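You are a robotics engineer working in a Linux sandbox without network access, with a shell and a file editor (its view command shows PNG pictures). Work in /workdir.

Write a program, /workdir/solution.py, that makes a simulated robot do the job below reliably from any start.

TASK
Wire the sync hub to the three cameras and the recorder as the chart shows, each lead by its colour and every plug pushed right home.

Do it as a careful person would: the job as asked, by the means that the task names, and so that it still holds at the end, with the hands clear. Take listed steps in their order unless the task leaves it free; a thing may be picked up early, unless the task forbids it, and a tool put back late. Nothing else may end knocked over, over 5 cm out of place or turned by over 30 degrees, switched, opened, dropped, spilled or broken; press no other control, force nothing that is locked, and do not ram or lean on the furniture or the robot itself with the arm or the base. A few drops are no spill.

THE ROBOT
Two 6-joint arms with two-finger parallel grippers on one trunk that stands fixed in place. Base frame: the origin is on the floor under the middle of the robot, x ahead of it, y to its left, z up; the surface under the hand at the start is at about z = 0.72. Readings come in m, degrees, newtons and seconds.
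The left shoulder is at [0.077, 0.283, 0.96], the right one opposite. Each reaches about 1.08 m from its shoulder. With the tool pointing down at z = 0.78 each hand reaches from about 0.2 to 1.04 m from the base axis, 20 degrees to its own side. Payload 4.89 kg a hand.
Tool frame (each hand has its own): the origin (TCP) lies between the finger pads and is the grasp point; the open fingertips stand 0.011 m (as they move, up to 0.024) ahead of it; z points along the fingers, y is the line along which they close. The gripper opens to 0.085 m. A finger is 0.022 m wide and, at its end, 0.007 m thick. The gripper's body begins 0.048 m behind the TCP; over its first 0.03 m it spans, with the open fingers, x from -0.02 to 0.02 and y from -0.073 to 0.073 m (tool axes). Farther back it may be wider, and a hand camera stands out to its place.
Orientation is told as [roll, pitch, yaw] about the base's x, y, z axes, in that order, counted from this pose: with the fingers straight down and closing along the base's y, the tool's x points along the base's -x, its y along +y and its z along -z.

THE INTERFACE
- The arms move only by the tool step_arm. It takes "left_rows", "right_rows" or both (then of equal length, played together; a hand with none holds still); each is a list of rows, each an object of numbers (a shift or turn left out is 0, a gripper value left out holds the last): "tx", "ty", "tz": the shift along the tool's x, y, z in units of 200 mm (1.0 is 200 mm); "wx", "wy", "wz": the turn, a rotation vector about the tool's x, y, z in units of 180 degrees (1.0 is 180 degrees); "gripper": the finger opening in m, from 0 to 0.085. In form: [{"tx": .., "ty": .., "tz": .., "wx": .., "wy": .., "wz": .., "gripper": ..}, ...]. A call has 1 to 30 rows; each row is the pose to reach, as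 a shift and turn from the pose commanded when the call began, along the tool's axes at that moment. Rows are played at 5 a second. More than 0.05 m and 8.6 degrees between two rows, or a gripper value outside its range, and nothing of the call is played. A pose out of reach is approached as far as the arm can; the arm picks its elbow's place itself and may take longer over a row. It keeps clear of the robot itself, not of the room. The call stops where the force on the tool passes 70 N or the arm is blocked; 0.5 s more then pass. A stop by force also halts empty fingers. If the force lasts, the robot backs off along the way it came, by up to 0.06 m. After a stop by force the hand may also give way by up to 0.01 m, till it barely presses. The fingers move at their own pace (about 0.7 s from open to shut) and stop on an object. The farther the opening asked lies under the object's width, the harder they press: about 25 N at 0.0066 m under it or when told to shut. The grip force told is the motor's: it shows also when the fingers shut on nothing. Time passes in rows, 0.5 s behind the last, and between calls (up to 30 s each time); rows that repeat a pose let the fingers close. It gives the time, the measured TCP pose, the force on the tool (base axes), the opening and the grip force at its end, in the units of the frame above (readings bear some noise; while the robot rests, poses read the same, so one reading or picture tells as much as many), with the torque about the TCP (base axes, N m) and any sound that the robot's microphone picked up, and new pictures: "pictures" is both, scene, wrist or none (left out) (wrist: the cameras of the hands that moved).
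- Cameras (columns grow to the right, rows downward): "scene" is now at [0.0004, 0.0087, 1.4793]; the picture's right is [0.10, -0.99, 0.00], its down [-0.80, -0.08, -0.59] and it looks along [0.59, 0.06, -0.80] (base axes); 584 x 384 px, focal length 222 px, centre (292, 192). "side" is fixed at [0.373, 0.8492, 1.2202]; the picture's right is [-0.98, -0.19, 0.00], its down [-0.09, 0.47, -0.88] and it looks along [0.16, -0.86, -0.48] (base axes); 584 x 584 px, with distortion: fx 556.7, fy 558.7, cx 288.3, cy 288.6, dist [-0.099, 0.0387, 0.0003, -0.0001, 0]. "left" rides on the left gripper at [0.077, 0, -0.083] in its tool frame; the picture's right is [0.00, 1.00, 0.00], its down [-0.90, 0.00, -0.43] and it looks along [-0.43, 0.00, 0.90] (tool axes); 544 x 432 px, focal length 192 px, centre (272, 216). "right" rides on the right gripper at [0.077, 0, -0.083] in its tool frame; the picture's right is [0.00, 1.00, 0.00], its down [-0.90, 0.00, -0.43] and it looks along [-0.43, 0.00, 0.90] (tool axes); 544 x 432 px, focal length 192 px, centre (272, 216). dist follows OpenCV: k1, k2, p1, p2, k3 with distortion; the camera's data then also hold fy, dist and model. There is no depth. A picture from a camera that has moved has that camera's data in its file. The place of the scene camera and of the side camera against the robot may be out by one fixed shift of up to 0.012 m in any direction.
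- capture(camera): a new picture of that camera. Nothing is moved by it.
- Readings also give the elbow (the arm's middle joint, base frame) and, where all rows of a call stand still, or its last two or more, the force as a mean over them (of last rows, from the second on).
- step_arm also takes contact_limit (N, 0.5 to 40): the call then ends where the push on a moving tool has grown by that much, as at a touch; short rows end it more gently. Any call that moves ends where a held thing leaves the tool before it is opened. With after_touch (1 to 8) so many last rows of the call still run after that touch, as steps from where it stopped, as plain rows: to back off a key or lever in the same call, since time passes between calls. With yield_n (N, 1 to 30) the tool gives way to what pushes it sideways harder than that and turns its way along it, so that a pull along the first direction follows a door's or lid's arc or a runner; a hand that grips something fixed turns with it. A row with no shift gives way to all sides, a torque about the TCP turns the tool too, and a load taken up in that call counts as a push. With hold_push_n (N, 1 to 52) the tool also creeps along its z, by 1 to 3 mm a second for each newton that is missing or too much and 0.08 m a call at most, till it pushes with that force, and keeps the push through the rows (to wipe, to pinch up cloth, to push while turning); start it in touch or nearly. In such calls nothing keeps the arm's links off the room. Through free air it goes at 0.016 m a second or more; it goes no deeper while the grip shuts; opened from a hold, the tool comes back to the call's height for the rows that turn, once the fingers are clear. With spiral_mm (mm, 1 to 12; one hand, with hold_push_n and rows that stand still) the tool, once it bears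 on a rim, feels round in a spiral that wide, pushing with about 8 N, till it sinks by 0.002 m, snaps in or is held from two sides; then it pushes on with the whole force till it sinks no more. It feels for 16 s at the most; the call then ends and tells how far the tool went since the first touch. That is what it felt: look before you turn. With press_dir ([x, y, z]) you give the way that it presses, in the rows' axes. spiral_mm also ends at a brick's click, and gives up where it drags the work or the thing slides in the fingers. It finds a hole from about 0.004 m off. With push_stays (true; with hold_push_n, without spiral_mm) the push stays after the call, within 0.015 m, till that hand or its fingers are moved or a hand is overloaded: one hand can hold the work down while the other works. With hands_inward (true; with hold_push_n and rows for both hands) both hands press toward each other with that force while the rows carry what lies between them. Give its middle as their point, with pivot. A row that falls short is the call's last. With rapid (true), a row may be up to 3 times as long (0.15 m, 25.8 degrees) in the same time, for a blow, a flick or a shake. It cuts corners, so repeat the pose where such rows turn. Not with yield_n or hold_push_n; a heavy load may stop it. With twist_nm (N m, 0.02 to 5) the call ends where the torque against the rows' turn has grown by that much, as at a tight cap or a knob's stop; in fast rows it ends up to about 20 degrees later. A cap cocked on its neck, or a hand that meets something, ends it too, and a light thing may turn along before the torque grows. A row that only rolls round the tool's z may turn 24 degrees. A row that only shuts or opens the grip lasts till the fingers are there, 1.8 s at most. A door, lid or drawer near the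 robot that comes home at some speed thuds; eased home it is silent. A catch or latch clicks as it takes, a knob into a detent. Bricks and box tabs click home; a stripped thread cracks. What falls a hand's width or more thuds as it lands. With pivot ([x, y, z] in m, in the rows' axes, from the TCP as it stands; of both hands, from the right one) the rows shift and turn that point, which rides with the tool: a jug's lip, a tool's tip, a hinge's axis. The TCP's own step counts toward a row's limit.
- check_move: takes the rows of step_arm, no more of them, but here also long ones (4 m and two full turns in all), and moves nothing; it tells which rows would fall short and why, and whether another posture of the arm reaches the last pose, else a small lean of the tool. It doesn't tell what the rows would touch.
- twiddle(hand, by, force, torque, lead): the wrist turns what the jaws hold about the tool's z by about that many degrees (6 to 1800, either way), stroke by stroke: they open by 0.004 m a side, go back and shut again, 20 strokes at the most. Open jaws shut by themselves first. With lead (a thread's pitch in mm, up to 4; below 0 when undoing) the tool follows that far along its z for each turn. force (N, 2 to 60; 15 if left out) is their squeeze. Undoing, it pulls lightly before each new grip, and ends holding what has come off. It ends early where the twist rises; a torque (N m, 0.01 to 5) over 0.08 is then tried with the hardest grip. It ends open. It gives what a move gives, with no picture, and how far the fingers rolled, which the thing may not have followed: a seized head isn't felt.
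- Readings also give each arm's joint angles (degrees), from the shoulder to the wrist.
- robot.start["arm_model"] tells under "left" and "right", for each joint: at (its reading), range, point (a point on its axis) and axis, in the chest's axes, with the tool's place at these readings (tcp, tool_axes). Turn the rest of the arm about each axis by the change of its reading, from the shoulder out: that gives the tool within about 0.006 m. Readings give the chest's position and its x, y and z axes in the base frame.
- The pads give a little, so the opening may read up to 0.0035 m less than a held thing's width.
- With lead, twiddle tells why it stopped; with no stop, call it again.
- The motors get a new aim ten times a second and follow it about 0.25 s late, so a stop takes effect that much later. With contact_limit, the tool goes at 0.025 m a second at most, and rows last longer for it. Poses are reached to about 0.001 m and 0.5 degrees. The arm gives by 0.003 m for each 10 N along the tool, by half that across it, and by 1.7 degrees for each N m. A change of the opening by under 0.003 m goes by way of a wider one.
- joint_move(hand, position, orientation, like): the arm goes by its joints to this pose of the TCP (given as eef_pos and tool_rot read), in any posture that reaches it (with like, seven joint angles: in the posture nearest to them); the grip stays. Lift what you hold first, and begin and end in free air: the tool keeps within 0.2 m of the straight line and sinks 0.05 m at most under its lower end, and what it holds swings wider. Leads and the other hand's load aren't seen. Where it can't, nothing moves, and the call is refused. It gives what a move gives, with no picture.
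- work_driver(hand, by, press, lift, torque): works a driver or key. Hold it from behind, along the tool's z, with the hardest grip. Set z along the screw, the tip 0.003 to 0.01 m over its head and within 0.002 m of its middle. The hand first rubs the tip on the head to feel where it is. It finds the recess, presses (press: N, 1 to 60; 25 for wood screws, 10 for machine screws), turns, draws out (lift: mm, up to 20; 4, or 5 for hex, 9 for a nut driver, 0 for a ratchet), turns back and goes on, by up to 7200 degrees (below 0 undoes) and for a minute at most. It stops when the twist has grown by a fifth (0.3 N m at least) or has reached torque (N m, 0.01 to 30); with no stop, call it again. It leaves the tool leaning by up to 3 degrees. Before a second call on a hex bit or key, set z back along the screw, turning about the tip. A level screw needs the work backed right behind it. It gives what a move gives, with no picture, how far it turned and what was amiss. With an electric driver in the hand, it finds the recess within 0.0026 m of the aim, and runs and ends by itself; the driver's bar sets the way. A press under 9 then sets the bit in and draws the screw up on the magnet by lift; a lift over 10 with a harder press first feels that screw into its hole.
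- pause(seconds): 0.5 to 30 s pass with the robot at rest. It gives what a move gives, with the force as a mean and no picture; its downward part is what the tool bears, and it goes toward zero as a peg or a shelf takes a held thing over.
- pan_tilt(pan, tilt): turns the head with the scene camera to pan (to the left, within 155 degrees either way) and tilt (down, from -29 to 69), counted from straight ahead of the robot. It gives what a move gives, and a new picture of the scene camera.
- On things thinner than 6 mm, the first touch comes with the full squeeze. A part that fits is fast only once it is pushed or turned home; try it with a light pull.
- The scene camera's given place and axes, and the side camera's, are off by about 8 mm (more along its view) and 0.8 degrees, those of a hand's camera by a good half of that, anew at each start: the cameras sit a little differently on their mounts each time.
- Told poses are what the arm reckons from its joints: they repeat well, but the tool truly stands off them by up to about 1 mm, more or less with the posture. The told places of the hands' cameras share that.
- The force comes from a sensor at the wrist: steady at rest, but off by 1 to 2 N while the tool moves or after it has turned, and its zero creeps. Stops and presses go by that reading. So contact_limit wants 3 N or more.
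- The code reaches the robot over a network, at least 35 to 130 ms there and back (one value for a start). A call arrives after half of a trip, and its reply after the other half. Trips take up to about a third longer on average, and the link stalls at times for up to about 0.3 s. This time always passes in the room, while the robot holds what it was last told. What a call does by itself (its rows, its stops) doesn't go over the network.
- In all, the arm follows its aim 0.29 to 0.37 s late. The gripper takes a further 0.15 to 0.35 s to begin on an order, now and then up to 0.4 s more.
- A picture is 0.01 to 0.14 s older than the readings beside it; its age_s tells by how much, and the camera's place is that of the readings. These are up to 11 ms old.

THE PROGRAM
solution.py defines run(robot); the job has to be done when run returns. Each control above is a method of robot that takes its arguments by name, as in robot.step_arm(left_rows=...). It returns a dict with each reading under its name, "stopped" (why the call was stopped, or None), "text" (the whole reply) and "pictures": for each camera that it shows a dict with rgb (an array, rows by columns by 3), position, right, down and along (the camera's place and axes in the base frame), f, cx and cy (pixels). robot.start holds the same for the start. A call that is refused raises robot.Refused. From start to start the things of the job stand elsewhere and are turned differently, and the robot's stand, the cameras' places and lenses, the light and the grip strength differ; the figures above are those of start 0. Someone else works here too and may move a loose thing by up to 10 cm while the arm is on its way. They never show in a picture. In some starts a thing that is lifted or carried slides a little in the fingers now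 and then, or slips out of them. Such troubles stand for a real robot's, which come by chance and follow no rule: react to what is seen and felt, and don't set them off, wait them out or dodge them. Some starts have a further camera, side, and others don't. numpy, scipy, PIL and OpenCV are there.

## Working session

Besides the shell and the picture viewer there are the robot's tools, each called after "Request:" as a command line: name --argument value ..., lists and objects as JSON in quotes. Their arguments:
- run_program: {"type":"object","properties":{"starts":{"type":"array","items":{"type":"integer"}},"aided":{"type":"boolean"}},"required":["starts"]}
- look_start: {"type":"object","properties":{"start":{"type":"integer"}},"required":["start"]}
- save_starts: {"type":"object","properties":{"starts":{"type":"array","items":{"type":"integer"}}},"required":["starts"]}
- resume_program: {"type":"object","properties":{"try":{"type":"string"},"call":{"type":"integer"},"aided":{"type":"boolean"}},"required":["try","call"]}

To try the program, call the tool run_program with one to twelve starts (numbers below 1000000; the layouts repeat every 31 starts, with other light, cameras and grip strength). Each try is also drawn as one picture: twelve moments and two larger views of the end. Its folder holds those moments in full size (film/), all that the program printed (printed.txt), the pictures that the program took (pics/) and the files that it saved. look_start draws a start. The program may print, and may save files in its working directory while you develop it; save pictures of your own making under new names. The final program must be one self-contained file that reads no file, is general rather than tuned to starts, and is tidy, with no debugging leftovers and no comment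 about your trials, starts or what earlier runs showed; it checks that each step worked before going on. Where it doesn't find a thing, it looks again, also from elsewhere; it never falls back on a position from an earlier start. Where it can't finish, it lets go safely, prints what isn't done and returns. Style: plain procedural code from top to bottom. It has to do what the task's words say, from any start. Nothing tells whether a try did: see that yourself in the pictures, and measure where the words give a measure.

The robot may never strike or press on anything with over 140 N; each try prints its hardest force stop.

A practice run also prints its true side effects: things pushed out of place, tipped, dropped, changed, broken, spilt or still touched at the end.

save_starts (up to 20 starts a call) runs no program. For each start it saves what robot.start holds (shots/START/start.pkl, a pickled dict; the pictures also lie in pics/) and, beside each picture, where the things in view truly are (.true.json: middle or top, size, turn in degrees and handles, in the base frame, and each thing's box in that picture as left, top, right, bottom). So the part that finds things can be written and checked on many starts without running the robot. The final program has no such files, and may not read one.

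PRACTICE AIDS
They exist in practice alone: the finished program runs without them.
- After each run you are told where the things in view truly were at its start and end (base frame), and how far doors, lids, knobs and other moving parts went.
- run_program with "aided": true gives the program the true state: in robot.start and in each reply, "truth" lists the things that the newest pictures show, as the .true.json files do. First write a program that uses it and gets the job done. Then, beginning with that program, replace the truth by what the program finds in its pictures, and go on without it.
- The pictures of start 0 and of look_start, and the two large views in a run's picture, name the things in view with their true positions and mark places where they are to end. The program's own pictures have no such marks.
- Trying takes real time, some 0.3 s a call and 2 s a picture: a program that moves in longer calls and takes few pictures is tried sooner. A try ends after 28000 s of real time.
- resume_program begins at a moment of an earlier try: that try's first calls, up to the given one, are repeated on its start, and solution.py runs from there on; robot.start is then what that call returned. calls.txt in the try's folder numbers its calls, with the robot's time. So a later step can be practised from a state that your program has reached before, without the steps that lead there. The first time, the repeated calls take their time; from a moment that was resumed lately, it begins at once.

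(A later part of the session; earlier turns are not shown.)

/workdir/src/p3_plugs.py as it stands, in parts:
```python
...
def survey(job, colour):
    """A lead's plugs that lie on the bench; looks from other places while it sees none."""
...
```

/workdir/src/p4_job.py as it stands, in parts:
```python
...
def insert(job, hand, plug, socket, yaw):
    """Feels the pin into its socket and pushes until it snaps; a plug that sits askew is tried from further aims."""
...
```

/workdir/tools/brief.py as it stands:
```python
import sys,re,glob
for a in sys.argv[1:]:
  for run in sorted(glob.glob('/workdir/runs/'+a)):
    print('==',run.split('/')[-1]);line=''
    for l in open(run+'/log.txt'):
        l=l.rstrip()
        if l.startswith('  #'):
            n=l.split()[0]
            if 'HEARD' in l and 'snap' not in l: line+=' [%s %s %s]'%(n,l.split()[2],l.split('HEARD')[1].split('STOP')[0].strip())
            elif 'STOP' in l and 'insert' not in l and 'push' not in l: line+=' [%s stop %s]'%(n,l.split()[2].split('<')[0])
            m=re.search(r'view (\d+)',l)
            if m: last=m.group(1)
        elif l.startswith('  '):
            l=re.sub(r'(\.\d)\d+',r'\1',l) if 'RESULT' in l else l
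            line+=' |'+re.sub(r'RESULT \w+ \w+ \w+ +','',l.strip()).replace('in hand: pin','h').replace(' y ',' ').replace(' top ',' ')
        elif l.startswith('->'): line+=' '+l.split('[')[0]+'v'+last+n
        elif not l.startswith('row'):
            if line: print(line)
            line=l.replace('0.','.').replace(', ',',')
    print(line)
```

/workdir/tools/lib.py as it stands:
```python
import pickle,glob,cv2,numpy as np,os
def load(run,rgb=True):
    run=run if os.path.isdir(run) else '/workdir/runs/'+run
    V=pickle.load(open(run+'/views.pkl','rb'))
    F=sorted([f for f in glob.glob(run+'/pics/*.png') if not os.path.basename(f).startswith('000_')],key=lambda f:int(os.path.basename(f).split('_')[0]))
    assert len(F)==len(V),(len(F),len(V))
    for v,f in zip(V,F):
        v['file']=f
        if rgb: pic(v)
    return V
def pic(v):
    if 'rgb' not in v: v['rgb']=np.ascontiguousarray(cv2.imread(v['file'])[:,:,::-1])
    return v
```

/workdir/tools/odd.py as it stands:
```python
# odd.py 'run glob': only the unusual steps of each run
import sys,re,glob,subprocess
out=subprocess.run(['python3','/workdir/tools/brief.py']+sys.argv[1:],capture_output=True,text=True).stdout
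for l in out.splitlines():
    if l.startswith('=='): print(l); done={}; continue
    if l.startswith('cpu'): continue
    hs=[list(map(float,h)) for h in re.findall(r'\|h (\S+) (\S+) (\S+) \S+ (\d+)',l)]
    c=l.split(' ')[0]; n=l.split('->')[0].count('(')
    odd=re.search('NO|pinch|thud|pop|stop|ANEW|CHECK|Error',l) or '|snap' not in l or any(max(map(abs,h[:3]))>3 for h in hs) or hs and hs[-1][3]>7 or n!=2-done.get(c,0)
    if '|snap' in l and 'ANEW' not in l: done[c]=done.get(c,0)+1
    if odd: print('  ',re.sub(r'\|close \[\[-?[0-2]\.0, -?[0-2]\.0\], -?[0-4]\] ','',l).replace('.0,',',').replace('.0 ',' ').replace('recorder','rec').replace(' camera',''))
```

Request:
run_program --starts '[32,33,34,35,36,37,38,39,40,41,42,44]' --aided true

```text
start 32: the program ran to its end; ended at 382 s after 240 calls; force stops 0; side effects: none; picture: runs/011_start32/film.png
truly, at the start (base frame, m): red sync lead middle [0.467, -0.045, 0.723]; red plug middle [0.474, 0.204, 0.727], turned -2.0 degrees; red plug middle [0.46, -0.294, 0.727], turned 178.0 degrees; white sync lead middle [0.527, -0.039, 0.723]; white plug middle [0.523, 0.208, 0.727], turned 3.0 degrees; white plug middle [0.528, -0.285, 0.727], turned 180.0 degrees; yellow sync lead middle [0.551, 0.092, 0.723]; yellow plug middle [0.542, 0.341, 0.727], turned 12.0 degrees; yellow plug middle [0.549, -0.157, 0.727], turned -179.0 degrees; black sync lead middle [0.627, 0.188, 0.724]; black plug middle [0.673, 0.43, 0.727], turned -11.0 degrees; black plug middle [0.581, -0.053, 0.727], turned 169.0 degrees; green sync lead middle [0.636, 0.136, 0.723]; green plug middle [0.602, 0.382, 0.727], turned -4.0 degrees; green plug middle [0.662, -0.109, 0.727], turned 179.0 degrees; brass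 thumb nut middle [0.588, 0.511, 0.728], turned 0.0 degrees
truly, at the end (base frame, m): red sync lead middle [0.78, 0.182, 0.822]; red plug middle [0.717, 0.31, 0.775], turned 60.0 degrees; red plug middle [0.717, 0.093, 0.775], turned -180.0 degrees; white sync lead middle [0.762, -0.075, 0.809]; white plug middle [0.717, 0.008, 0.778], turned -1.0 degrees; white plug middle [0.717, -0.196, 0.778], turned 180.0 degrees; yellow sync lead middle [0.758, 0.029, 0.848]; yellow plug middle [0.717, 0.136, 0.775], turned 0.0 degrees; yellow plug middle [0.717, -0.117, 0.775], turned 121.0 degrees; black sync lead middle [0.778, -0.117, 0.815]; black plug middle [0.717, -0.036, 0.777], turned 0.0 degrees; black plug middle [0.717, -0.243, 0.777], turned 123.0 degrees; green sync lead middle [0.784, 0.114, 0.821]; green plug middle [0.717, 0.22, 0.775], turned 59.0 degrees; green plug middle [0.717, 0.05, 0.775], turned 180.0 degrees; white pattern block middle [0.461, 0.575, 0.732], turned -90.0 degrees
All five leads are plugged in.

start 33: the program ran to its end; ended at 512 s after 314 calls; force stops 0; side effects: none; picture: runs/011_start33/film.png
truly, at the start (base frame, m): red sync lead middle [0.674, -0.33, 0.724]; red plug middle [0.606, -0.092, 0.727], turned 12.0 degrees; red plug middle [0.736, -0.569, 0.727], turned -166.0 degrees; white sync lead middle [0.653, -0.138, 0.724]; white plug middle [0.678, 0.106, 0.727], turned -1.0 degrees; white plug middle [0.578, -0.369, 0.727], turned 150.0 degrees; yellow sync lead middle [0.687, -0.263, 0.724]; yellow plug middle [0.635, -0.027, 0.728], turned 26.0 degrees; yellow plug middle [0.663, -0.506, 0.727], turned 168.0 degrees; black sync lead middle [0.737, -0.158, 0.723]; black plug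 middle [0.726, 0.088, 0.727], turned 6.0 degrees; black plug middle [0.748, -0.405, 0.727], turned -177.0 degrees; green sync lead middle [0.784, -0.227, 0.723]; green plug middle [0.767, 0.022, 0.727], turned 4.0 degrees; green plug middle [0.8, -0.475, 0.727], turned -176.0 degrees; yellow pattern block middle [0.611, 0.197, 0.732], turned -86.0 degrees
truly, at the end (base frame, m): red sync lead middle [0.898, -0.077, 0.85]; red plug middle [0.867, -0.157, 0.775], turned 180.0 degrees; red plug middle [0.867, 0.06, 0.775], turned 60.0 degrees; white sync lead middle [0.897, -0.333, 0.792]; white plug middle [0.867, -0.447, 0.778], turned -179.0 degrees; white plug middle [0.867, -0.243, 0.778], turned 0.0 degrees; yellow sync lead middle [0.854, -0.343, 0.76]; yellow plug middle [0.803, -0.18, 0.744], turned 102.0 degrees; yellow plug middle [0.753, -0.492, 0.727], turned 43.0 degrees; black sync lead middle [0.926, -0.364, 0.817]; black plug middle [0.866, -0.286, 0.778], turned 0.0 degrees; black plug middle [0.866, -0.493, 0.778], turned 121.0 degrees; green sync lead middle [0.914, -0.113, 0.784]; green plug middle [0.867, -0.03, 0.775], turned 59.0 degrees; green plug middle [0.867, -0.2, 0.775], turned -89.0 degrees; white pattern block middle [0.611, 0.325, 0.732], turned -90.0 degrees
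Not plugged in: hub X, table camera

start 34: the program ran to its end; ended at 403 s after 240 calls; force stops 0; side effects: none; picture: runs/011_start34/film.png
truly, at the start (base frame, m): red sync lead middle [0.51, 0.037, 0.723]; red plug middle [0.514, 0.286, 0.727], turned -1.0 degrees; red plug middle [0.506, -0.212, 0.727], turned 179.0 degrees; white sync lead middle [0.576, 0.083, 0.723]; white plug middle [0.585, 0.33, 0.727], turned -2.0 degrees; white plug middle [0.569, -0.163, 0.727], turned 178.0 degrees; yellow sync lead middle [0.613, -0.062, 0.723]; yellow plug middle [0.606, 0.186, 0.727], turned 2.0 degrees; yellow plug middle [0.622, -0.311, 0.727], turned -178.0 degrees; black sync lead middle [0.695, 0.089, 0.723]; black plug middle [0.722, 0.331, 0.727], turned -1.0 degrees; black plug middle [0.667, -0.152, 0.727], turned -176.0 degrees; green sync lead middle [0.699, -0.064, 0.724]; green plug middle [0.677, 0.183, 0.728], turned 7.0 degrees; green plug middle [0.709, -0.312, 0.727], turned -176.0 degrees; round bubble level middle [0.575, 0.397, 0.729], turned 0.0 degrees
truly, at the end (base frame, m): red sync lead middle [0.831, 0.132, 0.821]; red plug middle [0.767, 0.26, 0.775], turned 59.0 degrees; red plug middle [0.767, 0.043, 0.775], turned 180.0 degrees; white sync lead middle [0.812, -0.123, 0.795]; white plug middle [0.767, -0.043, 0.778], turned -1.0 degrees; white plug middle [0.767, -0.247, 0.778], turned -179.0 degrees; yellow sync lead middle [0.808, -0.023, 0.841]; yellow plug middle [0.767, 0.086, 0.775], turned -1.0 degrees; yellow plug middle [0.767, -0.167, 0.775], turned 121.0 degrees; black sync lead middle [0.829, -0.167, 0.817]; black plug middle [0.766, -0.086, 0.778], turned 1.0 degrees; black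 plug middle [0.766, -0.294, 0.778], turned 121.0 degrees; green sync lead middle [0.829, 0.064, 0.807]; green plug middle [0.767, 0.17, 0.775], turned 60.0 degrees; green plug middle [0.767, 0.0, 0.775], turned -180.0 degrees; white pattern block middle [0.511, 0.525, 0.732], turned -90.0 degrees
All five leads are plugged in.

start 35: the program ran to its end; ended at 700 s after 390 calls; force stops 0; side effects: none; picture: runs/011_start35/film.png
truly, at the start (base frame, m): red sync lead middle [0.469, -0.034, 0.723]; red plug middle [0.465, 0.215, 0.727], turned 1.0 degrees; red plug middle [0.473, -0.283, 0.727], turned -179.0 degrees; white sync lead middle [0.523, 0.058, 0.723]; white plug middle [0.507, 0.305, 0.727], turned 4.0 degrees; white plug middle [0.54, -0.187, 0.727], turned -176.0 degrees; yellow sync lead middle [0.637, -0.153, 0.724]; yellow plug middle [0.575, 0.085, 0.727], turned 7.0 degrees; yellow plug middle [0.705, -0.392, 0.727], turned -167.0 degrees; black sync lead middle [0.621, 0.016, 0.723]; black plug middle [0.596, 0.26, 0.727], turned 5.0 degrees; black plug middle [0.639, -0.229, 0.727], turned -170.0 degrees; green sync lead middle [0.677, -0.072, 0.723]; green plug middle [0.685, 0.178, 0.727], turned -5.0 degrees; green plug middle [0.648, -0.316, 0.728], turned 161.0 degrees; round bubble level middle [0.575, 0.397, 0.729], turned 0.0 degrees
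truly, at the end (base frame, m): red sync lead middle [0.829, 0.129, 0.822]; red plug middle [0.767, 0.26, 0.775], turned 59.0 degrees; red plug middle [0.767, 0.043, 0.775], turned -180.0 degrees; white sync lead middle [0.807, -0.128, 0.811]; white plug middle [0.767, -0.043, 0.778], turned 2.0 degrees; white plug middle [0.767, -0.247, 0.778], turned -179.0 degrees; yellow sync lead middle [0.795, -0.023, 0.839]; yellow plug middle [0.767, -0.167, 0.775], turned 119.0 degrees; yellow plug middle [0.767, 0.086, 0.775], turned 0.0 degrees; black sync lead middle [0.822, -0.168, 0.809]; black plug middle [0.767, -0.293, 0.777], turned 123.0 degrees; black plug middle [0.767, -0.086, 0.777], turned 0.0 degrees; green sync lead middle [0.806, 0.039, 0.772]; green plug middle [0.767, 0.0, 0.775], turned 90.0 degrees; green plug middle [0.767, 0.17, 0.775], turned 59.0 degrees; white pattern block middle [0.511, 0.525, 0.732], turned -90.0 degrees
All five leads are plugged in.

start 36: the program ran to its end; ended at 415 s after 242 calls; force stops 0; side effects: none; picture: runs/011_start36/film.png
truly, at the start (base frame, m): red sync lead middle [0.462, -0.004, 0.723]; red plug middle [0.434, 0.244, 0.727], turned 7.0 degrees; red plug middle [0.498, -0.25, 0.727], turned -166.0 degrees; white sync lead middle [0.49, 0.089, 0.723]; white plug middle [0.486, 0.336, 0.727], turned 1.0 degrees; white plug middle [0.495, -0.156, 0.727], turned 179.0 degrees; yellow sync lead middle [0.544, -0.012, 0.723]; yellow plug middle [0.556, 0.237, 0.727], turned -2.0 degrees; yellow plug middle [0.535, -0.261, 0.727], turned 178.0 degrees; black sync lead middle [0.607, 0.135, 0.723]; black plug middle [0.598, 0.381, 0.727], turned 2.0 degrees; black plug middle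 [0.616, -0.112, 0.727], turned -178.0 degrees; green sync lead middle [0.631, 0.03, 0.723]; green plug middle [0.616, 0.279, 0.727], turned 3.0 degrees; green plug middle [0.644, -0.219, 0.727], turned -177.0 degrees; round bubble level middle [0.525, 0.447, 0.729], turned 0.0 degrees
truly, at the end (base frame, m): red sync lead middle [0.782, 0.184, 0.819]; red plug middle [0.717, 0.31, 0.775], turned 60.0 degrees; red plug middle [0.717, 0.093, 0.775], turned -180.0 degrees; white sync lead middle [0.764, -0.074, 0.789]; white plug middle [0.717, -0.197, 0.778], turned 180.0 degrees; white plug middle [0.716, 0.007, 0.778], turned 0.0 degrees; yellow sync lead middle [0.76, 0.026, 0.841]; yellow plug middle [0.717, 0.136, 0.775], turned 2.0 degrees; yellow plug middle [0.717, -0.117, 0.775], turned 120.0 degrees; black sync lead middle [0.755, -0.122, 0.812]; black plug middle [0.717, -0.243, 0.778], turned 121.0 degrees; black plug middle [0.717, -0.036, 0.778], turned 0.0 degrees; green sync lead middle [0.785, 0.113, 0.818]; green plug middle [0.717, 0.22, 0.775], turned 59.0 degrees; green plug middle [0.717, 0.05, 0.775], turned 178.0 degrees; white pattern block middle [0.461, 0.575, 0.732], turned -90.0 degrees
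All five leads are plugged in.

start 37: the program ran to its end; ended at 428 s after 264 calls; force stops 0; side effects: none; picture: runs/011_start37/film.png
truly, at the start (base frame, m): red sync lead middle [0.428, 0.03, 0.723]; red plug middle [0.398, 0.278, 0.727], turned 7.0 degrees; red plug middle [0.457, -0.217, 0.727], turned -173.0 degrees; white sync lead middle [0.559, 0.113, 0.724]; white plug middle [0.539, 0.357, 0.727], turned 1.0 degrees; white plug middle [0.587, -0.128, 0.728], turned -168.0 degrees; yellow sync lead middle [0.566, -0.005, 0.723]; yellow plug middle [0.563, 0.242, 0.728], turned -6.0 degrees; yellow plug middle [0.58, -0.253, 0.727], turned -177.0 degrees; black sync lead middle [0.613, 0.221, 0.723]; black plug middle [0.61, 0.468, 0.727], turned 1.0 degrees; black plug middle [0.616, -0.026, 0.727], turned -180.0 degrees; green sync lead middle [0.634, 0.04, 0.723]; green plug middle [0.639, 0.29, 0.727], turned -2.0 degrees; green plug middle [0.623, -0.208, 0.727], turned 178.0 degrees; round bubble level middle [0.525, 0.497, 0.729], turned 0.0 degrees
truly, at the end (base frame, m): red sync lead middle [0.779, 0.233, 0.822]; red plug middle [0.717, 0.36, 0.775], turned 60.0 degrees; red plug middle [0.717, 0.143, 0.775], turned 180.0 degrees; white sync lead middle [0.762, -0.021, 0.794]; white plug middle [0.716, 0.057, 0.778], turned 0.0 degrees; white plug middle [0.717, -0.148, 0.778], turned 179.0 degrees; yellow sync lead middle [0.758, 0.078, 0.842]; yellow plug middle [0.717, 0.186, 0.775], turned 0.0 degrees; yellow plug middle [0.717, -0.067, 0.775], turned 119.0 degrees; black sync lead middle [0.78, -0.064, 0.821]; black plug middle [0.716, 0.014, 0.778], turned -2.0 degrees; black plug middle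 [0.717, -0.193, 0.777], turned 120.0 degrees; green sync lead middle [0.765, 0.178, 0.783]; green plug middle [0.717, 0.27, 0.775], turned 59.0 degrees; green plug middle [0.717, 0.1, 0.775], turned -90.0 degrees; white pattern block middle [0.461, 0.625, 0.732], turned -90.0 degrees
All five leads are plugged in.

start 38: the program ran to its end; ended at 464 s after 253 calls; force stops 0; side effects: none; picture: runs/011_start38/film.png
truly, at the start (base frame, m): red sync lead middle [0.607, -0.391, 0.723]; red plug middle [0.573, -0.144, 0.727], turned 8.0 degrees; red plug middle [0.642, -0.637, 0.727], turned -172.0 degrees; white sync lead middle [0.67, -0.243, 0.723]; white plug middle [0.688, 0.004, 0.727], turned -4.0 degrees; white plug middle [0.653, -0.488, 0.728], turned 176.0 degrees; yellow sync lead middle [0.729, -0.362, 0.724]; yellow plug middle [0.707, -0.117, 0.727], turned 3.0 degrees; yellow plug middle [0.738, -0.609, 0.727], turned -178.0 degrees; black sync lead middle [0.722, -0.219, 0.723]; black plug middle [0.727, 0.022, 0.727], turned 11.0 degrees; black plug middle [0.654, -0.453, 0.736], turned 158.0 degrees; green sync lead middle [0.805, -0.307, 0.723]; green plug middle [0.786, -0.058, 0.727], turned 4.0 degrees; green plug middle [0.822, -0.555, 0.727], turned -176.0 degrees; yellow pattern block middle [0.611, 0.097, 0.732], turned -86.0 degrees
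truly, at the end (base frame, m): red sync lead middle [0.931, -0.166, 0.815]; red plug middle [0.867, -0.04, 0.775], turned 59.0 degrees; red plug middle [0.867, -0.257, 0.775], turned 179.0 degrees; white sync lead middle [0.915, -0.426, 0.783]; white plug middle [0.867, -0.548, 0.778], turned -180.0 degrees; white plug middle [0.867, -0.343, 0.778], turned 0.0 degrees; yellow sync lead middle [0.912, -0.324, 0.838]; yellow plug middle [0.867, -0.214, 0.775], turned 0.0 degrees; yellow plug middle [0.867, -0.467, 0.775], turned 118.0 degrees; black sync lead middle [0.932, -0.465, 0.814]; black plug middle [0.867, -0.386, 0.777], turned -3.0 degrees; black plug middle [0.867, -0.593, 0.777], turned 119.0 degrees; green sync lead middle [0.935, -0.233, 0.813]; green plug middle [0.867, -0.13, 0.775], turned 59.0 degrees; green plug middle [0.867, -0.3, 0.775], turned -178.0 degrees; white pattern block middle [0.611, 0.225, 0.732], turned -90.0 degrees
All five leads are plugged in.

start 39: the program ran to its end; ended at 439 s after 250 calls; force stops 0; side effects: none; picture: runs/011_start39/film.png
truly, at the start (base frame, m): red sync lead middle [0.582, -0.12, 0.723]; red plug middle [0.575, 0.129, 0.727], turned 1.0 degrees; red plug middle [0.588, -0.369, 0.727], turned -179.0 degrees; white sync lead middle [0.675, -0.261, 0.723]; white plug middle [0.662, -0.015, 0.727], turned 3.0 degrees; white plug middle [0.688, -0.507, 0.727], turned -177.0 degrees; yellow sync lead middle [0.727, -0.318, 0.725]; yellow plug middle [0.657, -0.082, 0.731], turned 21.0 degrees; yellow plug middle [0.756, -0.564, 0.727], turned -179.0 degrees; black sync lead middle [0.717, -0.2, 0.723]; black plug middle [0.721, 0.045, 0.727], turned 1.0 degrees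; black plug middle [0.725, -0.444, 0.727], turned -172.0 degrees; green sync lead middle [0.785, -0.189, 0.723]; green plug middle [0.807, 0.059, 0.727], turned -5.0 degrees; green plug middle [0.762, -0.437, 0.727], turned 175.0 degrees; yellow pattern block middle [0.611, 0.197, 0.732], turned -86.0 degrees
truly, at the end (base frame, m): red sync lead middle [0.931, -0.07, 0.821]; red plug middle [0.867, 0.06, 0.775], turned 60.0 degrees; red plug middle [0.867, -0.157, 0.775], turned 179.0 degrees; white sync lead middle [0.914, -0.321, 0.8]; white plug middle [0.867, -0.243, 0.778], turned -1.0 degrees; white plug middle [0.867, -0.447, 0.778], turned -180.0 degrees; yellow sync lead middle [0.909, -0.222, 0.842]; yellow plug middle [0.867, -0.114, 0.775], turned 0.0 degrees; yellow plug middle [0.867, -0.367, 0.775], turned 122.0 degrees; black sync lead middle [0.89, -0.376, 0.803]; black plug middle [0.866, -0.494, 0.778], turned 117.0 degrees; black plug middle [0.867, -0.286, 0.778], turned -1.0 degrees; green sync lead middle [0.926, -0.141, 0.812]; green plug middle [0.867, -0.2, 0.775], turned 179.0 degrees; green plug middle [0.867, -0.03, 0.775], turned 57.0 degrees; white pattern block middle [0.611, 0.325, 0.732], turned -90.0 degrees
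All five leads are plugged in.

start 40: the program ran to its end; ended at 421 s after 254 calls; force stops 0; side effects: none; picture: runs/011_start40/film.png
truly, at the start (base frame, m): red sync lead middle [0.484, -0.04, 0.723]; red plug middle [0.455, 0.207, 0.727], turned 7.0 degrees; red plug middle [0.513, -0.287, 0.727], turned -173.0 degrees; white sync lead middle [0.562, 0.089, 0.723]; white plug middle [0.574, 0.336, 0.727], turned -2.0 degrees; white plug middle [0.545, -0.156, 0.727], turned 176.0 degrees; yellow sync lead middle [0.577, -0.063, 0.723]; yellow plug middle [0.593, 0.185, 0.727], turned -3.0 degrees; yellow plug middle [0.563, -0.312, 0.727], turned 177.0 degrees; black sync lead middle [0.688, 0.066, 0.723]; black plug middle [0.717, 0.307, 0.727], turned 2.0 degrees; black plug middle [0.649, -0.175, 0.727], turned 179.0 degrees; green sync lead middle [0.69, -0.032, 0.724]; green plug middle [0.689, 0.215, 0.727], turned 5.0 degrees; green plug middle [0.664, -0.279, 0.727], turned 175.0 degrees; round bubble level middle [0.575, 0.397, 0.729], turned 0.0 degrees
truly, at the end (base frame, m): red sync lead middle [0.83, 0.132, 0.819]; red plug middle [0.767, 0.26, 0.775], turned 59.0 degrees; red plug middle [0.767, 0.043, 0.775], turned 180.0 degrees; white sync lead middle [0.814, -0.12, 0.797]; white plug middle [0.767, -0.247, 0.778], turned -178.0 degrees; white plug middle [0.766, -0.043, 0.778], turned 0.0 degrees; yellow sync lead middle [0.812, -0.022, 0.84]; yellow plug middle [0.767, 0.086, 0.775], turned -1.0 degrees; yellow plug middle [0.767, -0.167, 0.775], turned 121.0 degrees; black sync lead middle [0.831, -0.165, 0.825]; black plug middle [0.767, -0.086, 0.777], turned 2.0 degrees; black plug middle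 [0.766, -0.293, 0.778], turned 119.0 degrees; green sync lead middle [0.825, 0.057, 0.817]; green plug middle [0.767, 0.0, 0.775], turned 180.0 degrees; green plug middle [0.767, 0.17, 0.775], turned 60.0 degrees; white pattern block middle [0.511, 0.525, 0.732], turned -90.0 degrees
All five leads are plugged in.

start 41: the program ran to its end; ended at 436 s after 269 calls; force stops 0; side effects: none; picture: runs/011_start41/film.png
truly, at the start (base frame, m): red sync lead middle [0.422, -0.005, 0.723]; red plug middle [0.431, 0.243, 0.727], turned -2.0 degrees; red plug middle [0.413, -0.254, 0.727], turned 178.0 degrees; white sync lead middle [0.494, 0.033, 0.723]; white plug middle [0.488, 0.28, 0.727], turned 1.0 degrees; white plug middle [0.501, -0.213, 0.727], turned -179.0 degrees; yellow sync lead middle [0.623, -0.046, 0.723]; yellow plug middle [0.589, 0.198, 0.727], turned 0.0 degrees; yellow plug middle [0.68, -0.289, 0.727], turned -167.0 degrees; black sync lead middle [0.567, 0.123, 0.723]; black plug middle [0.544, 0.369, 0.727], turned 6.0 degrees; black plug middle [0.591, -0.122, 0.727], turned -175.0 degrees; green sync lead middle [0.644, 0.064, 0.724]; green plug middle [0.629, 0.311, 0.727], turned 5.0 degrees; green plug middle [0.627, -0.184, 0.728], turned 179.0 degrees; round bubble level middle [0.525, 0.447, 0.729], turned 0.0 degrees
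truly, at the end (base frame, m): red sync lead middle [0.781, 0.179, 0.822]; red plug middle [0.717, 0.31, 0.775], turned 60.0 degrees; red plug middle [0.717, 0.093, 0.775], turned 180.0 degrees; white sync lead middle [0.767, -0.069, 0.796]; white plug middle [0.717, -0.197, 0.778], turned -179.0 degrees; white plug middle [0.717, 0.007, 0.778], turned 0.0 degrees; yellow sync lead middle [0.687, 0.02, 0.78]; yellow plug middle [0.717, -0.117, 0.775], turned 120.0 degrees; yellow plug middle [0.717, 0.136, 0.775], turned 0.0 degrees; black sync lead middle [0.778, -0.113, 0.817]; black plug middle [0.717, -0.036, 0.777], turned 0.0 degrees; black plug middle [0.717, -0.243, 0.777], turned 118.0 degrees; green sync lead middle [0.782, 0.111, 0.819]; green plug middle [0.717, 0.22, 0.775], turned 59.0 degrees; green plug middle [0.717, 0.05, 0.775], turned 179.0 degrees; white pattern block middle [0.461, 0.575, 0.732], turned -90.0 degrees
All five leads are plugged in.

start 42: the program ran to its end; ended at 448 s after 272 calls; force stops 0; side effects: none; picture: runs/011_start42/film.png
truly, at the start (base frame, m): red sync lead middle [0.6, -0.045, 0.724]; red plug middle [0.618, 0.203, 0.727], turned -4.0 degrees; red plug middle [0.576, -0.292, 0.727], turned 175.0 degrees; white sync lead middle [0.511, 0.042, 0.723]; white plug middle [0.49, 0.288, 0.727], turned 5.0 degrees; white plug middle [0.532, -0.203, 0.727], turned -175.0 degrees; yellow sync lead middle [0.598, 0.077, 0.723]; yellow plug middle [0.6, 0.325, 0.727], turned 0.0 degrees; yellow plug middle [0.61, -0.171, 0.728], turned -173.0 degrees; black sync lead middle [0.662, 0.111, 0.723]; black plug middle [0.655, 0.358, 0.727], turned 2.0 degrees; black plug middle [0.67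, -0.136, 0.727], turned -178.0 degrees; green sync lead middle [0.703, -0.038, 0.723]; green plug middle [0.697, 0.212, 0.727], turned 1.0 degrees; green plug middle [0.706, -0.286, 0.727], turned -179.0 degrees; round bubble level middle [0.575, 0.447, 0.729], turned 0.0 degrees
truly, at the end (base frame, m): red sync lead middle [0.83, 0.18, 0.816]; red plug middle [0.767, 0.31, 0.775], turned 64.0 degrees; red plug middle [0.767, 0.093, 0.775], turned -180.0 degrees; white sync lead middle [0.815, -0.072, 0.788]; white plug middle [0.767, -0.197, 0.778], turned 180.0 degrees; white plug middle [0.767, 0.007, 0.778], turned 1.0 degrees; yellow sync lead middle [0.735, 0.019, 0.78]; yellow plug middle [0.767, -0.117, 0.775], turned 120.0 degrees; yellow plug middle [0.767, 0.136, 0.775], turned 0.0 degrees; black sync lead middle [0.794, -0.128, 0.803]; black plug middle [0.767, -0.036, 0.777], turned -1.0 degrees; black plug middle [0.766, -0.243, 0.778], turned 119.0 degrees; green sync lead middle [0.835, 0.114, 0.818]; green plug middle [0.767, 0.22, 0.775], turned 59.0 degrees; green plug middle [0.767, 0.05, 0.775], turned 180.0 degrees; white pattern block middle [0.511, 0.575, 0.732], turned -90.0 degrees
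All five leads are plugged in.

start 44: the program ran to its end; ended at 392 s after 240 calls; force stops 0; side effects: none; picture: runs/011_start44/film.png
truly, at the start (base frame, m): red sync lead middle [0.574, -0.251, 0.723]; red plug middle [0.62, -0.007, 0.727], turned -11.0 degrees; red plug middle [0.527, -0.496, 0.727], turned 169.0 degrees; white sync lead middle [0.651, -0.109, 0.723]; white plug middle [0.644, 0.138, 0.727], turned 2.0 degrees; white plug middle [0.66, -0.355, 0.727], turned -178.0 degrees; yellow sync lead middle [0.706, -0.24, 0.723]; yellow plug middle [0.703, 0.009, 0.727], turned 1.0 degrees; yellow plug middle [0.71, -0.489, 0.727], turned -179.0 degrees; black sync lead middle [0.77, -0.156, 0.723]; black plug middle [0.803, 0.083, 0.727], turned 6.0 degrees; black plug middle [0.745, -0.394, 0.727], turned -174.0 degrees; green sync lead middle [0.78, -0.246, 0.724]; green plug middle [0.742, -0.001, 0.727], turned 16.0 degrees; green plug middle [0.786, -0.494, 0.727], turned -177.0 degrees; yellow pattern block middle [0.611, 0.197, 0.732], turned -86.0 degrees
truly, at the end (base frame, m): red sync lead middle [0.929, -0.066, 0.82]; red plug middle [0.867, 0.06, 0.775], turned 62.0 degrees; red plug middle [0.867, -0.157, 0.775], turned -179.0 degrees; white sync lead middle [0.909, -0.331, 0.81]; white plug middle [0.867, -0.242, 0.778], turned 0.0 degrees; white plug middle [0.867, -0.447, 0.778], turned -180.0 degrees; yellow sync lead middle [0.902, -0.221, 0.842]; yellow plug middle [0.867, -0.114, 0.775], turned -1.0 degrees; yellow plug middle [0.867, -0.367, 0.775], turned 121.0 degrees; black sync lead middle [0.93, -0.375, 0.825]; black plug middle [0.866, -0.286, 0.777], turned -1.0 degrees;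 black plug middle [0.867, -0.493, 0.777], turned 119.0 degrees; green sync lead middle [0.931, -0.14, 0.814]; green plug middle [0.867, -0.03, 0.775], turned 59.0 degrees; green plug middle [0.867, -0.2, 0.775], turned 180.0 degrees; white pattern block middle [0.611, 0.325, 0.732], turned -90.0 degrees
All five leads are plugged in.
```

```bash
cd /workdir && cp solution.py v/sol_011.py; python3 tools/odd.py '011_*' | cut -c1-420
```

```text
== 011_start32
   white [([-.19,.16],91),([-.19,-.33],-89)] -> rec data right 90 Rv11#18 |h 0.4 -0.1 0.3 -180 90 |h 0.9 0.2 0.8 -180 8 |snap [0, 0.9, 0.1]
   black [([-.14,-.1],-98)] -> rec power right 30 Lv28#63 |h 2.3 -0.5 0.5 164 90 |h 1.3 -0.9 0.5 121 1 |snap [-0.9, -0.9, 0.1]
   yellow [([-.17,-.2],-89),([-.17,.29],101),([-.19,.4],-112)] -> table right 30 Rv62#151 |h 1.1 0.5 0.4 -179 90 |h -0.4 -0.6 0 121 1 |snap [-1.6, -0.6, -1.2]
== 011_start33
   green [([-.07,-.27],-84),([-.1,.22],92)] -> wrist right -30 Lv45#108 |pinch 0.03 [-0.16, 0.22]
   yellow [([-.12,-.09],152),([-.19,.4],-118)] -> hub X left 0 Lv66#164 |NOTSEEN
   yellow [([-.12,-.09],152),([-.19,.4],-117)] -> hub X left 0 Lv70#170 |NOTSEEN
   yellow [([-.12,-.09],152)] -> table right 30 Lv74#176 |pinch 0.0308 [-0.14, -0.13]
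   yellow [([-.12,-.14],146),([-.19,.4],-116)] -> table right 30 Rv78#188 |pinch 0.032 [-0.14, -0.18] [#194 stop carry]
   yellow [([-.11,-.14],156)] -> table right 30 Lv82#200 |pinch 0.0336 [-0.14, -0.18]
   yellow [([-.11,-.18],140)] -> table right 30 Lv86#212 |pinch 0.0308 [-0.14, -0.22]
   yellow [([-.12,-.22],140)] -> table right 30 Lv90#224 |pinch 0.0304 [-0.14, -0.26]
   yellow [([-.13,-.26],142),([-.19,.4],-117)] -> table right 30 Rv94#236 |pinch 0.03 [-0.14, -0.3]
   yellow []
   yellow []
== 011_start34
== 011_start35
   green [([-.31,.03],-160)] -> hub Z left 0 Lv54#132 |h -1.5 -0.4 2.5 -153 82 |h -1.2 0.3 1.5 -179 8 |NOSNAP [-1.9, -0.3, 4.0] |h -1.7 0.3 2.6 -179 8 |h -1.3 -0 1.7 -179 8 |NOSNAP [-2, 0.4, 3.5] |h -1.2 0 1.6 180 8 |h -1.6 -0.3 2.4 -180 7 |NOSNAP [-2.6, 0.1, 3.6] |h -1.8 -0 2.3 -179 9 |h -1.8 0.7 1.5 -180 8 |NOSNAP [-13.2, 5, 11.8] |h -1.1 -0 2.1 -179 8
   green [([-.32,.02],174)] -> hub Z right 0 Lv76#183 |h -1.7 0.5 4.5 -177 66 |h -0.9 0.9 5.7 180 24 |NOSNAP [-9.7, -1.8, 4.2] |h -1.3 0.4 5.2 179 31 |h -1.1 0.5 5.4 -180 26 |NOSNAP [9.9, -1.5, 9.5] |h -1.2 -0.3 5.6 -180 27 |h -0.6 0.8 5.1 -180 27 |NOSNAP [-14.5, 2.3, 1.2] |h -2.7 1.1 5 -179 44 |h -2.7 0.7 4.4 -180 40 |NOSNAP [-14.9, -1.9, 0.0] |h -3.8 0.5 4.6 -176 46 [#228 stop put_down]
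   green [([-.32,.0],138)] -> hub Z right 0 Lv98#234 |NOGRIP [-0, -0, 0.0] 0.0208
   green [([-.32,.0],138)] -> hub Z right 0 Lv103#247 |pinch 0.0304 [-0.35, -0.04]
   green [([-.3,-.04],125)] |ANEW wrist [#264 carry<lay_anew pop] |h -0.6 -0.5 0.2 60 0 |snap [-1.1, 0.8, -1.0]
== 011_start36
== 011_start37
   black [([-.11,.37],91),([-.1,-.12],-88)] -> rec power right 30 Rv28#63 |pinch 0.03 [-0.15, -0.14]
   green [([-.08,.19],87),([-.09,-.3],-89)] -> wrist left -30 Lv49#119 |pinch 0.03 [-0.14, 0.19]
   yellow [([-.34,-.02],168),([-.19,.4],-113)] -> hub X left 0 Lv79#198 |h -0.4 0.5 0.6 -136 90 |h 0.7 -0 0.7 0 1 |snap [-1.1, 0.1, -0.7]
== 011_start38
   white [([-.18,.3],86)] -> rec data right 90 Lv11#18 |h 0.7 0.4 0.5 -4 90 |h 0.9 -0.3 0.5 179 1 |snap [0.2, -1.2, -0.2]
   green [([-.05,-.25],-87),([-.08,.24],93)] -> wrist right -30 Lv45#108 |pinch 0.0301 [-0.14, 0.24]
   yellow [([-.13,-.31],-86),([-.2,.15],127),([-.19,.4],-116)] -> table right 30 Rv66#164 |h -0.7 0 0.5 -177 90 |h 0.3 -0.7 0.6 120 0 |snap [-1.7, 0, -0.7]
   yellow [([-.34,-.06],170),([-.19,.4],-115)] -> hub X right 0 Lv75#187 |h -1.3 0.5 0.2 -173 90 |h -1.1 -0.3 -0.6 0 1 |snap [-1.7, -0, -2.3]
== 011_start39
   black [([-.34,-.15],174)] -> hub power right 0 Lv37#87 |h -0.4 0.2 2.6 -10 82 |h -0 1.1 1.9 0 4 |NOSNAP [-1.5, 1.2, 0.5] |h -1.4 0.7 1.8 -1 10 |h -0.7 0.7 1.3 0 7 |snap [-0.4, 1, -0.5]
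== 011_start40
   white [([-.35,-.06],155)] -> hub data left -90 Lv20#43 |close [[-3, 2.0], 1] |h -3.1 0.2 2.3 -25 89 |h -2.9 0.3 1.9 0 1 |snap [1, 0, -2.6]
   green [([-.1,-.27],-93),([-.14,.17],140)] -> wrist left -30 Rv45#108 |pinch 0.0299 [-0.16, -0.27]
== 011_start41
   white [([-.23,.23],91),([-.22,-.26],-89)] -> rec data right 90 Rv11#18 |h 0.3 1 0.3 -178 90 [#27 stop carry]
   white [([-.36,-.09],166)] -> hub data left -90 Lv26#58 |close [[-3, 1.0], 0] |h -3.3 -0.2 2.6 174 90 |h -2.3 0.8 2.2 0 0 |snap [0.8, -0.3, -3.4]
   black [([-.32,-.15],178)] -> hub power right 0 Lv43#102 |h 2.2 -0.9 0.5 -64 90 |h 3.1 -0.6 0.5 0 5 |snap [-1.5, 0.2, 1.6]
   green [([-.09,-.23],-91),([-.09,.26],93)] -> wrist left -30 Lv51#123 |pinch 0.03 [-0.14, 0.28]
   yellow [([-.13,.14],90),([-.04,-.34],-74),([-.19,.4],-105)] -> table right 30 Lv72#179 |h -0.8 0.2 0.9 0 90 |h 1.7 -0 2.8 120 5 |snap [0.4, 0.7, 0.2]
   yellow [([-.33,-.03],169),([-.19,.4],-109)] -> hub X left 0 Lv81#203 |h -0.1 -0.3 0.3 -110 90 |h -0 0.3 -0.6 0 0 |snap [-1.7, -0.1, -1.5]
== 011_start42
   white [([-.28,.24],96),([-.24,-.25],-85)] -> rec data right 90 Rv11#18 |NOTSEEN
   black [([-.11,.31],92),([-.1,-.18],-88)] -> rec power right 30 Rv32#70 |pinch 0.0301 [-0.15, -0.16]
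   green [([-.07,.16],92),([-.06,-.33],-85)] -> wrist left -30 Lv53#126 |pinch 0.0301 [-0.14, 0.2]
== 011_start44
   white [([-.36,-.06],151)] -> hub data right -90 Lv20#42 |h -2.6 -0.3 0.4 61 89 |h -3.1 0.6 -0 0 1 |snap [0.2, 0.9, -3.1]
   yellow [([-.16,-.29],-91),([-.17,.21],88),([-.19,.4],-111)] -> table right 30 Rv62#151 |h 0.1 -0.4 0.6 178 90 |h 0.3 -0.7 0.2 120 0 |snap [-0.8, -1.1, -0.4]
   yellow [([-.35,-.06],173),([-.19,.4],-115)] -> hub X right 0 Lv71#174 |h -1 0.2 0.5 -81 90 |h -0 -0.2 0.4 0 1 |snap [-1.4, 0, -1.2]
```

```bash
cd /workdir && python3 tools/show.py 011_start33 5 0.56 10 15 17 19 27 32 34 36 44 53 55 57 65 93 -2
```

```text
(no output)
```

View /workdir/v/a.png

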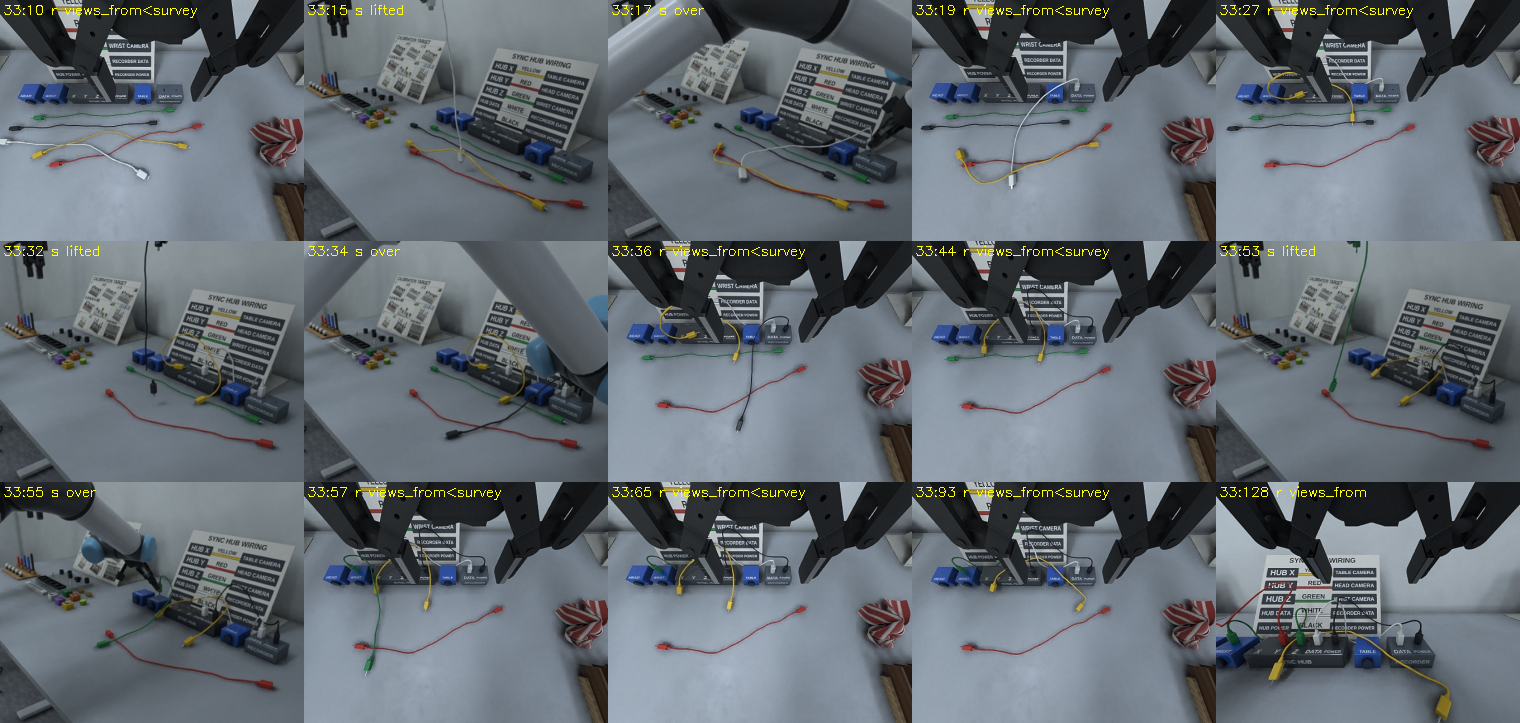

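```bash
cd /workdir && cat > tools/zoom.py <<'E'
# zoom.py run cols half(m) u,v,z idx...  -> v/a.png : crops round a row point
import sys;sys.path.insert(0,'/workdir/tools')
from lib import *
V=load(sys.argv[1],False);cols=int(sys.argv[2]);half=float(sys.argv[3]);q=np.array(eval(sys.argv[4]));ims=[]
for a in sys.argv[5:]:
    v=pic(V[int(a)]);d=(V[-1]['row']['origin']+q-v['place'])@v['axes'];u=d[:2]/d[2]*v['f']+v['centre'];w=int(half*v['f']/d[2])
    im=cv2.getRectSubPix(np.ascontiguousarray(v['rgb'][:,:,::-1]),(2*w,w*3//2),(float(u[0]),float(u[1])))
    if v['camera'] in('left','right'): im=im[::-1,::-1]
    im=cv2.resize(np.ascontiguousarray(im),(440,330),interpolation=cv2.INTER_CUBIC);cv2.putText(im,a+' '+v['tag'][:20],(3,14),0,0.45,(0,255,255),1);ims.append(im)
while len(ims)%cols: ims.append(ims[0]*0)
cv2.imwrite('/workdir/v/a.png',np.vstack([np.hstack(ims[i:i+cols]) for i in range(0,len(ims),cols)]))
E
python3 tools/zoom.py 011_start33 3 0.17 "(-0.24,0.05,0.73)" 9 15 17; cat > /tmp/t.py <<'E'
import sys;sys.path.insert(0,'/workdir/tools')
from lib import *
for run in sorted(glob.glob('/workdir/runs/011*')):
  V=load(run,False);o=V[-1]['row']['origin'];s=''
  for i,v in enumerate(V):
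    if v['tag']=='lifted':
        L=[t for t in v['truth'] if 'lead' in t['name'] and t['centre'][2]>0.88]
        if L:
            c=L[0]['name'].split()[0]
            s+=' %s:'%c[0]+','.join('%d/%d'%(t['centre'][2]*1000-720,t['tilt']) for t in v['truth'] if t['name']==c+' plug' and t['centre'][2]<1)
            s+=''.join('(%s%d)'%(t['name'][0],t['centre'][2]*1000-720) for t in v['truth'] if 'lead' in t['name'] and 0.726<t['centre'][2]<0.76)
  print(run[-2:],s)
E
python3 /tmp/t.py
```

```text
32  w:45/2 b:57/16 g:53/5 y:50/6 r:53/10
33  w:48/6(y32) b:55/5 g:59/19 r:55/7
34  w:53/11 b:55/14 g:54/13 y:59/5 r:53/11
35  w:53/9 b:53/12 g:68/11 g:57/41 y:55/3 r:53/11
36  w:56/7 b:51/6 g:54/6 y:48/7 r:52/11
37  w:67/21 b:54/6 g:50/5 y:51/11 r:53/12
38  w:55/4 b:55/14 g:57/14 y:53/7 r:54/11
39  w:52/15 b:52/13 g:65/9 y:55/4 r:59/6
40  w:53/8 b:60/18 g:50/7 y:62/8 r:53/10
41  w:53/10 b:55/6 g:55/2 y:51/2 r:53/11
42  w:60/16 b:58/13 g:54/10 y:47/10 r:62/6
44  w:61/22 b:61/20 g:51/10 y:53/7 r:54/12
```

View /workdir/v/a.png

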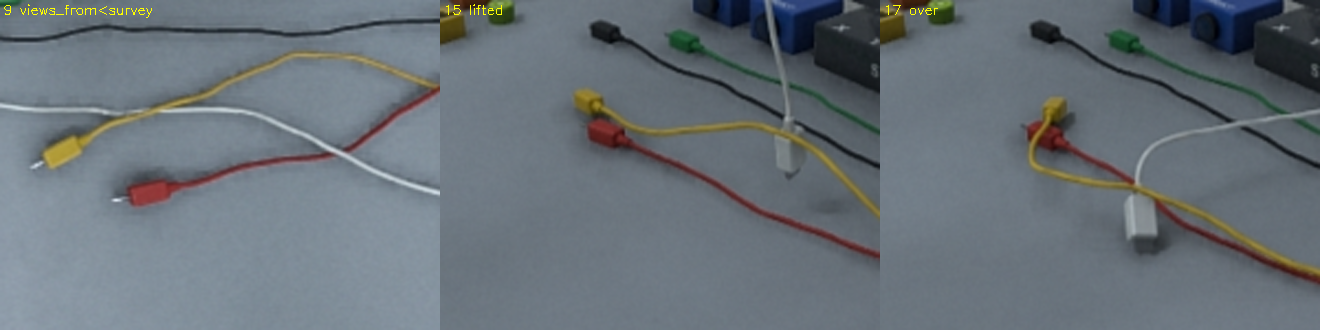

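```bash
cd /workdir
python3 tools/zoom.py 011_start35 4 0.075 "(-0.31,0.02,0.73)" 54 55 76 77; grep -A32 '^green \[(\[-0.31, 0.03' runs/011_start35/log.txt | grep -v view | tail -14 | cut -c1-175; grep -B3 -A3 '#27 ' runs/011_start41/log.txt | cut -c1-190|grep -v view
```

```text
  #141 t236 carry<raise_loop l [538.9, 5.4, 942.5] [0.2, -21.2, 3.3] F[4.0, -0.1, -0.5] w15.2  
  #142 t239 carry<raise_loop l [748.8, 0.4, 856.7] [0.1, -34.9, 0.3] F[3.9, 0.0, -0.6] w15.2  
  #143 t241 carry<insert l [748.7, -0.3, 818.7] [0.1, -35.4, -0.2] F[4.7, 0.4, -0.1] w15.2  
  in hand: pin -1.2 y 0.3 top 1.5 -179.0 8
  #146 t243 insert<deliver l [748.7, -0.6, 806.1] [-0.5, -34.8, 0.2] F[-1.0, 0.1, 0.5] w15.2  STOP row 7 (left hand): the force on the tool changed by as much as was asked; th
  #147 t248 push_down<insert l [746.7, -0.6, 798.1] [0.2, -35.7, 0.6] F[-0.3, 0.1, 2.2] w15.2  STOP row 3 (left hand): it sank and bears again, or is held from two sides; the 
  RESULT green hub Z NOSNAP [-1.966, -0.3979, 4.0882]
  in hand: pin -1.7 y 0.3 top 2.6 -179.0 8
  #150 t249 insert<deliver l [746.3, -0.5, 827.9] [0.2, -35.7, 0.6] F[-0.1, -0.2, -1.2] w15.2  
  #151 t251 carry<insert l [753.9, -0.9, 818.7] [-0.4, -35.1, 0.3] F[-0.1, -0.4, -0.3] w15.2  
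  in hand: pin -1.3 y -0.0 top 1.7 -179.0 8
  #154 t253 insert<deliver l [754.1, 0.5, 806.4] [0.3, -35.2, 0.0] F[0.0, -0.1, 0.9] w15.2  STOP row 7 (left hand): the force on the tool changed by as much as was asked; the 
  #155 t269 push_down<insert l [746.6, 0.2, 797.6] [-0.2, -35.8, -0.4] F[0.8, -0.2, 1.6] w14.9  STOP row 3 (left hand): it sank and bears again, or is held from two sides; the
  RESULT green hub Z NOSNAP [-2.066, 0.4021, 3.5882]
  #25 t31 set_grip<grasp r [499.2, -196.9, 746.5] [-0.2, 55.4, 92.4] F[0.6, 0.9, 0.4] w19.2  
  in hand: pin 0.3 y 1.0 top 0.3 -178.0 90
  #27 t33 carry<lay_out r [484.1, -143.8, 890.6] [-0.1, 35.2, 92.0] F[0.0, -0.6, -0.7] w0.0  STOP row 8 (right hand): the held thing left the tool; the commanded pose is now the
  #28 t34 set_grip<put_down r [483.3, -143.5, 890.3] [-0.2, 35.3, 92.0] F[-0.4, -0.6, -0.5] w30.0  
  #29 t36 put_down<deliver r [452.9, -144.0, 990.3] [-0.4, 35.1, 91.9] F[-0.5, -0.4, -0.8] w30.0  
```

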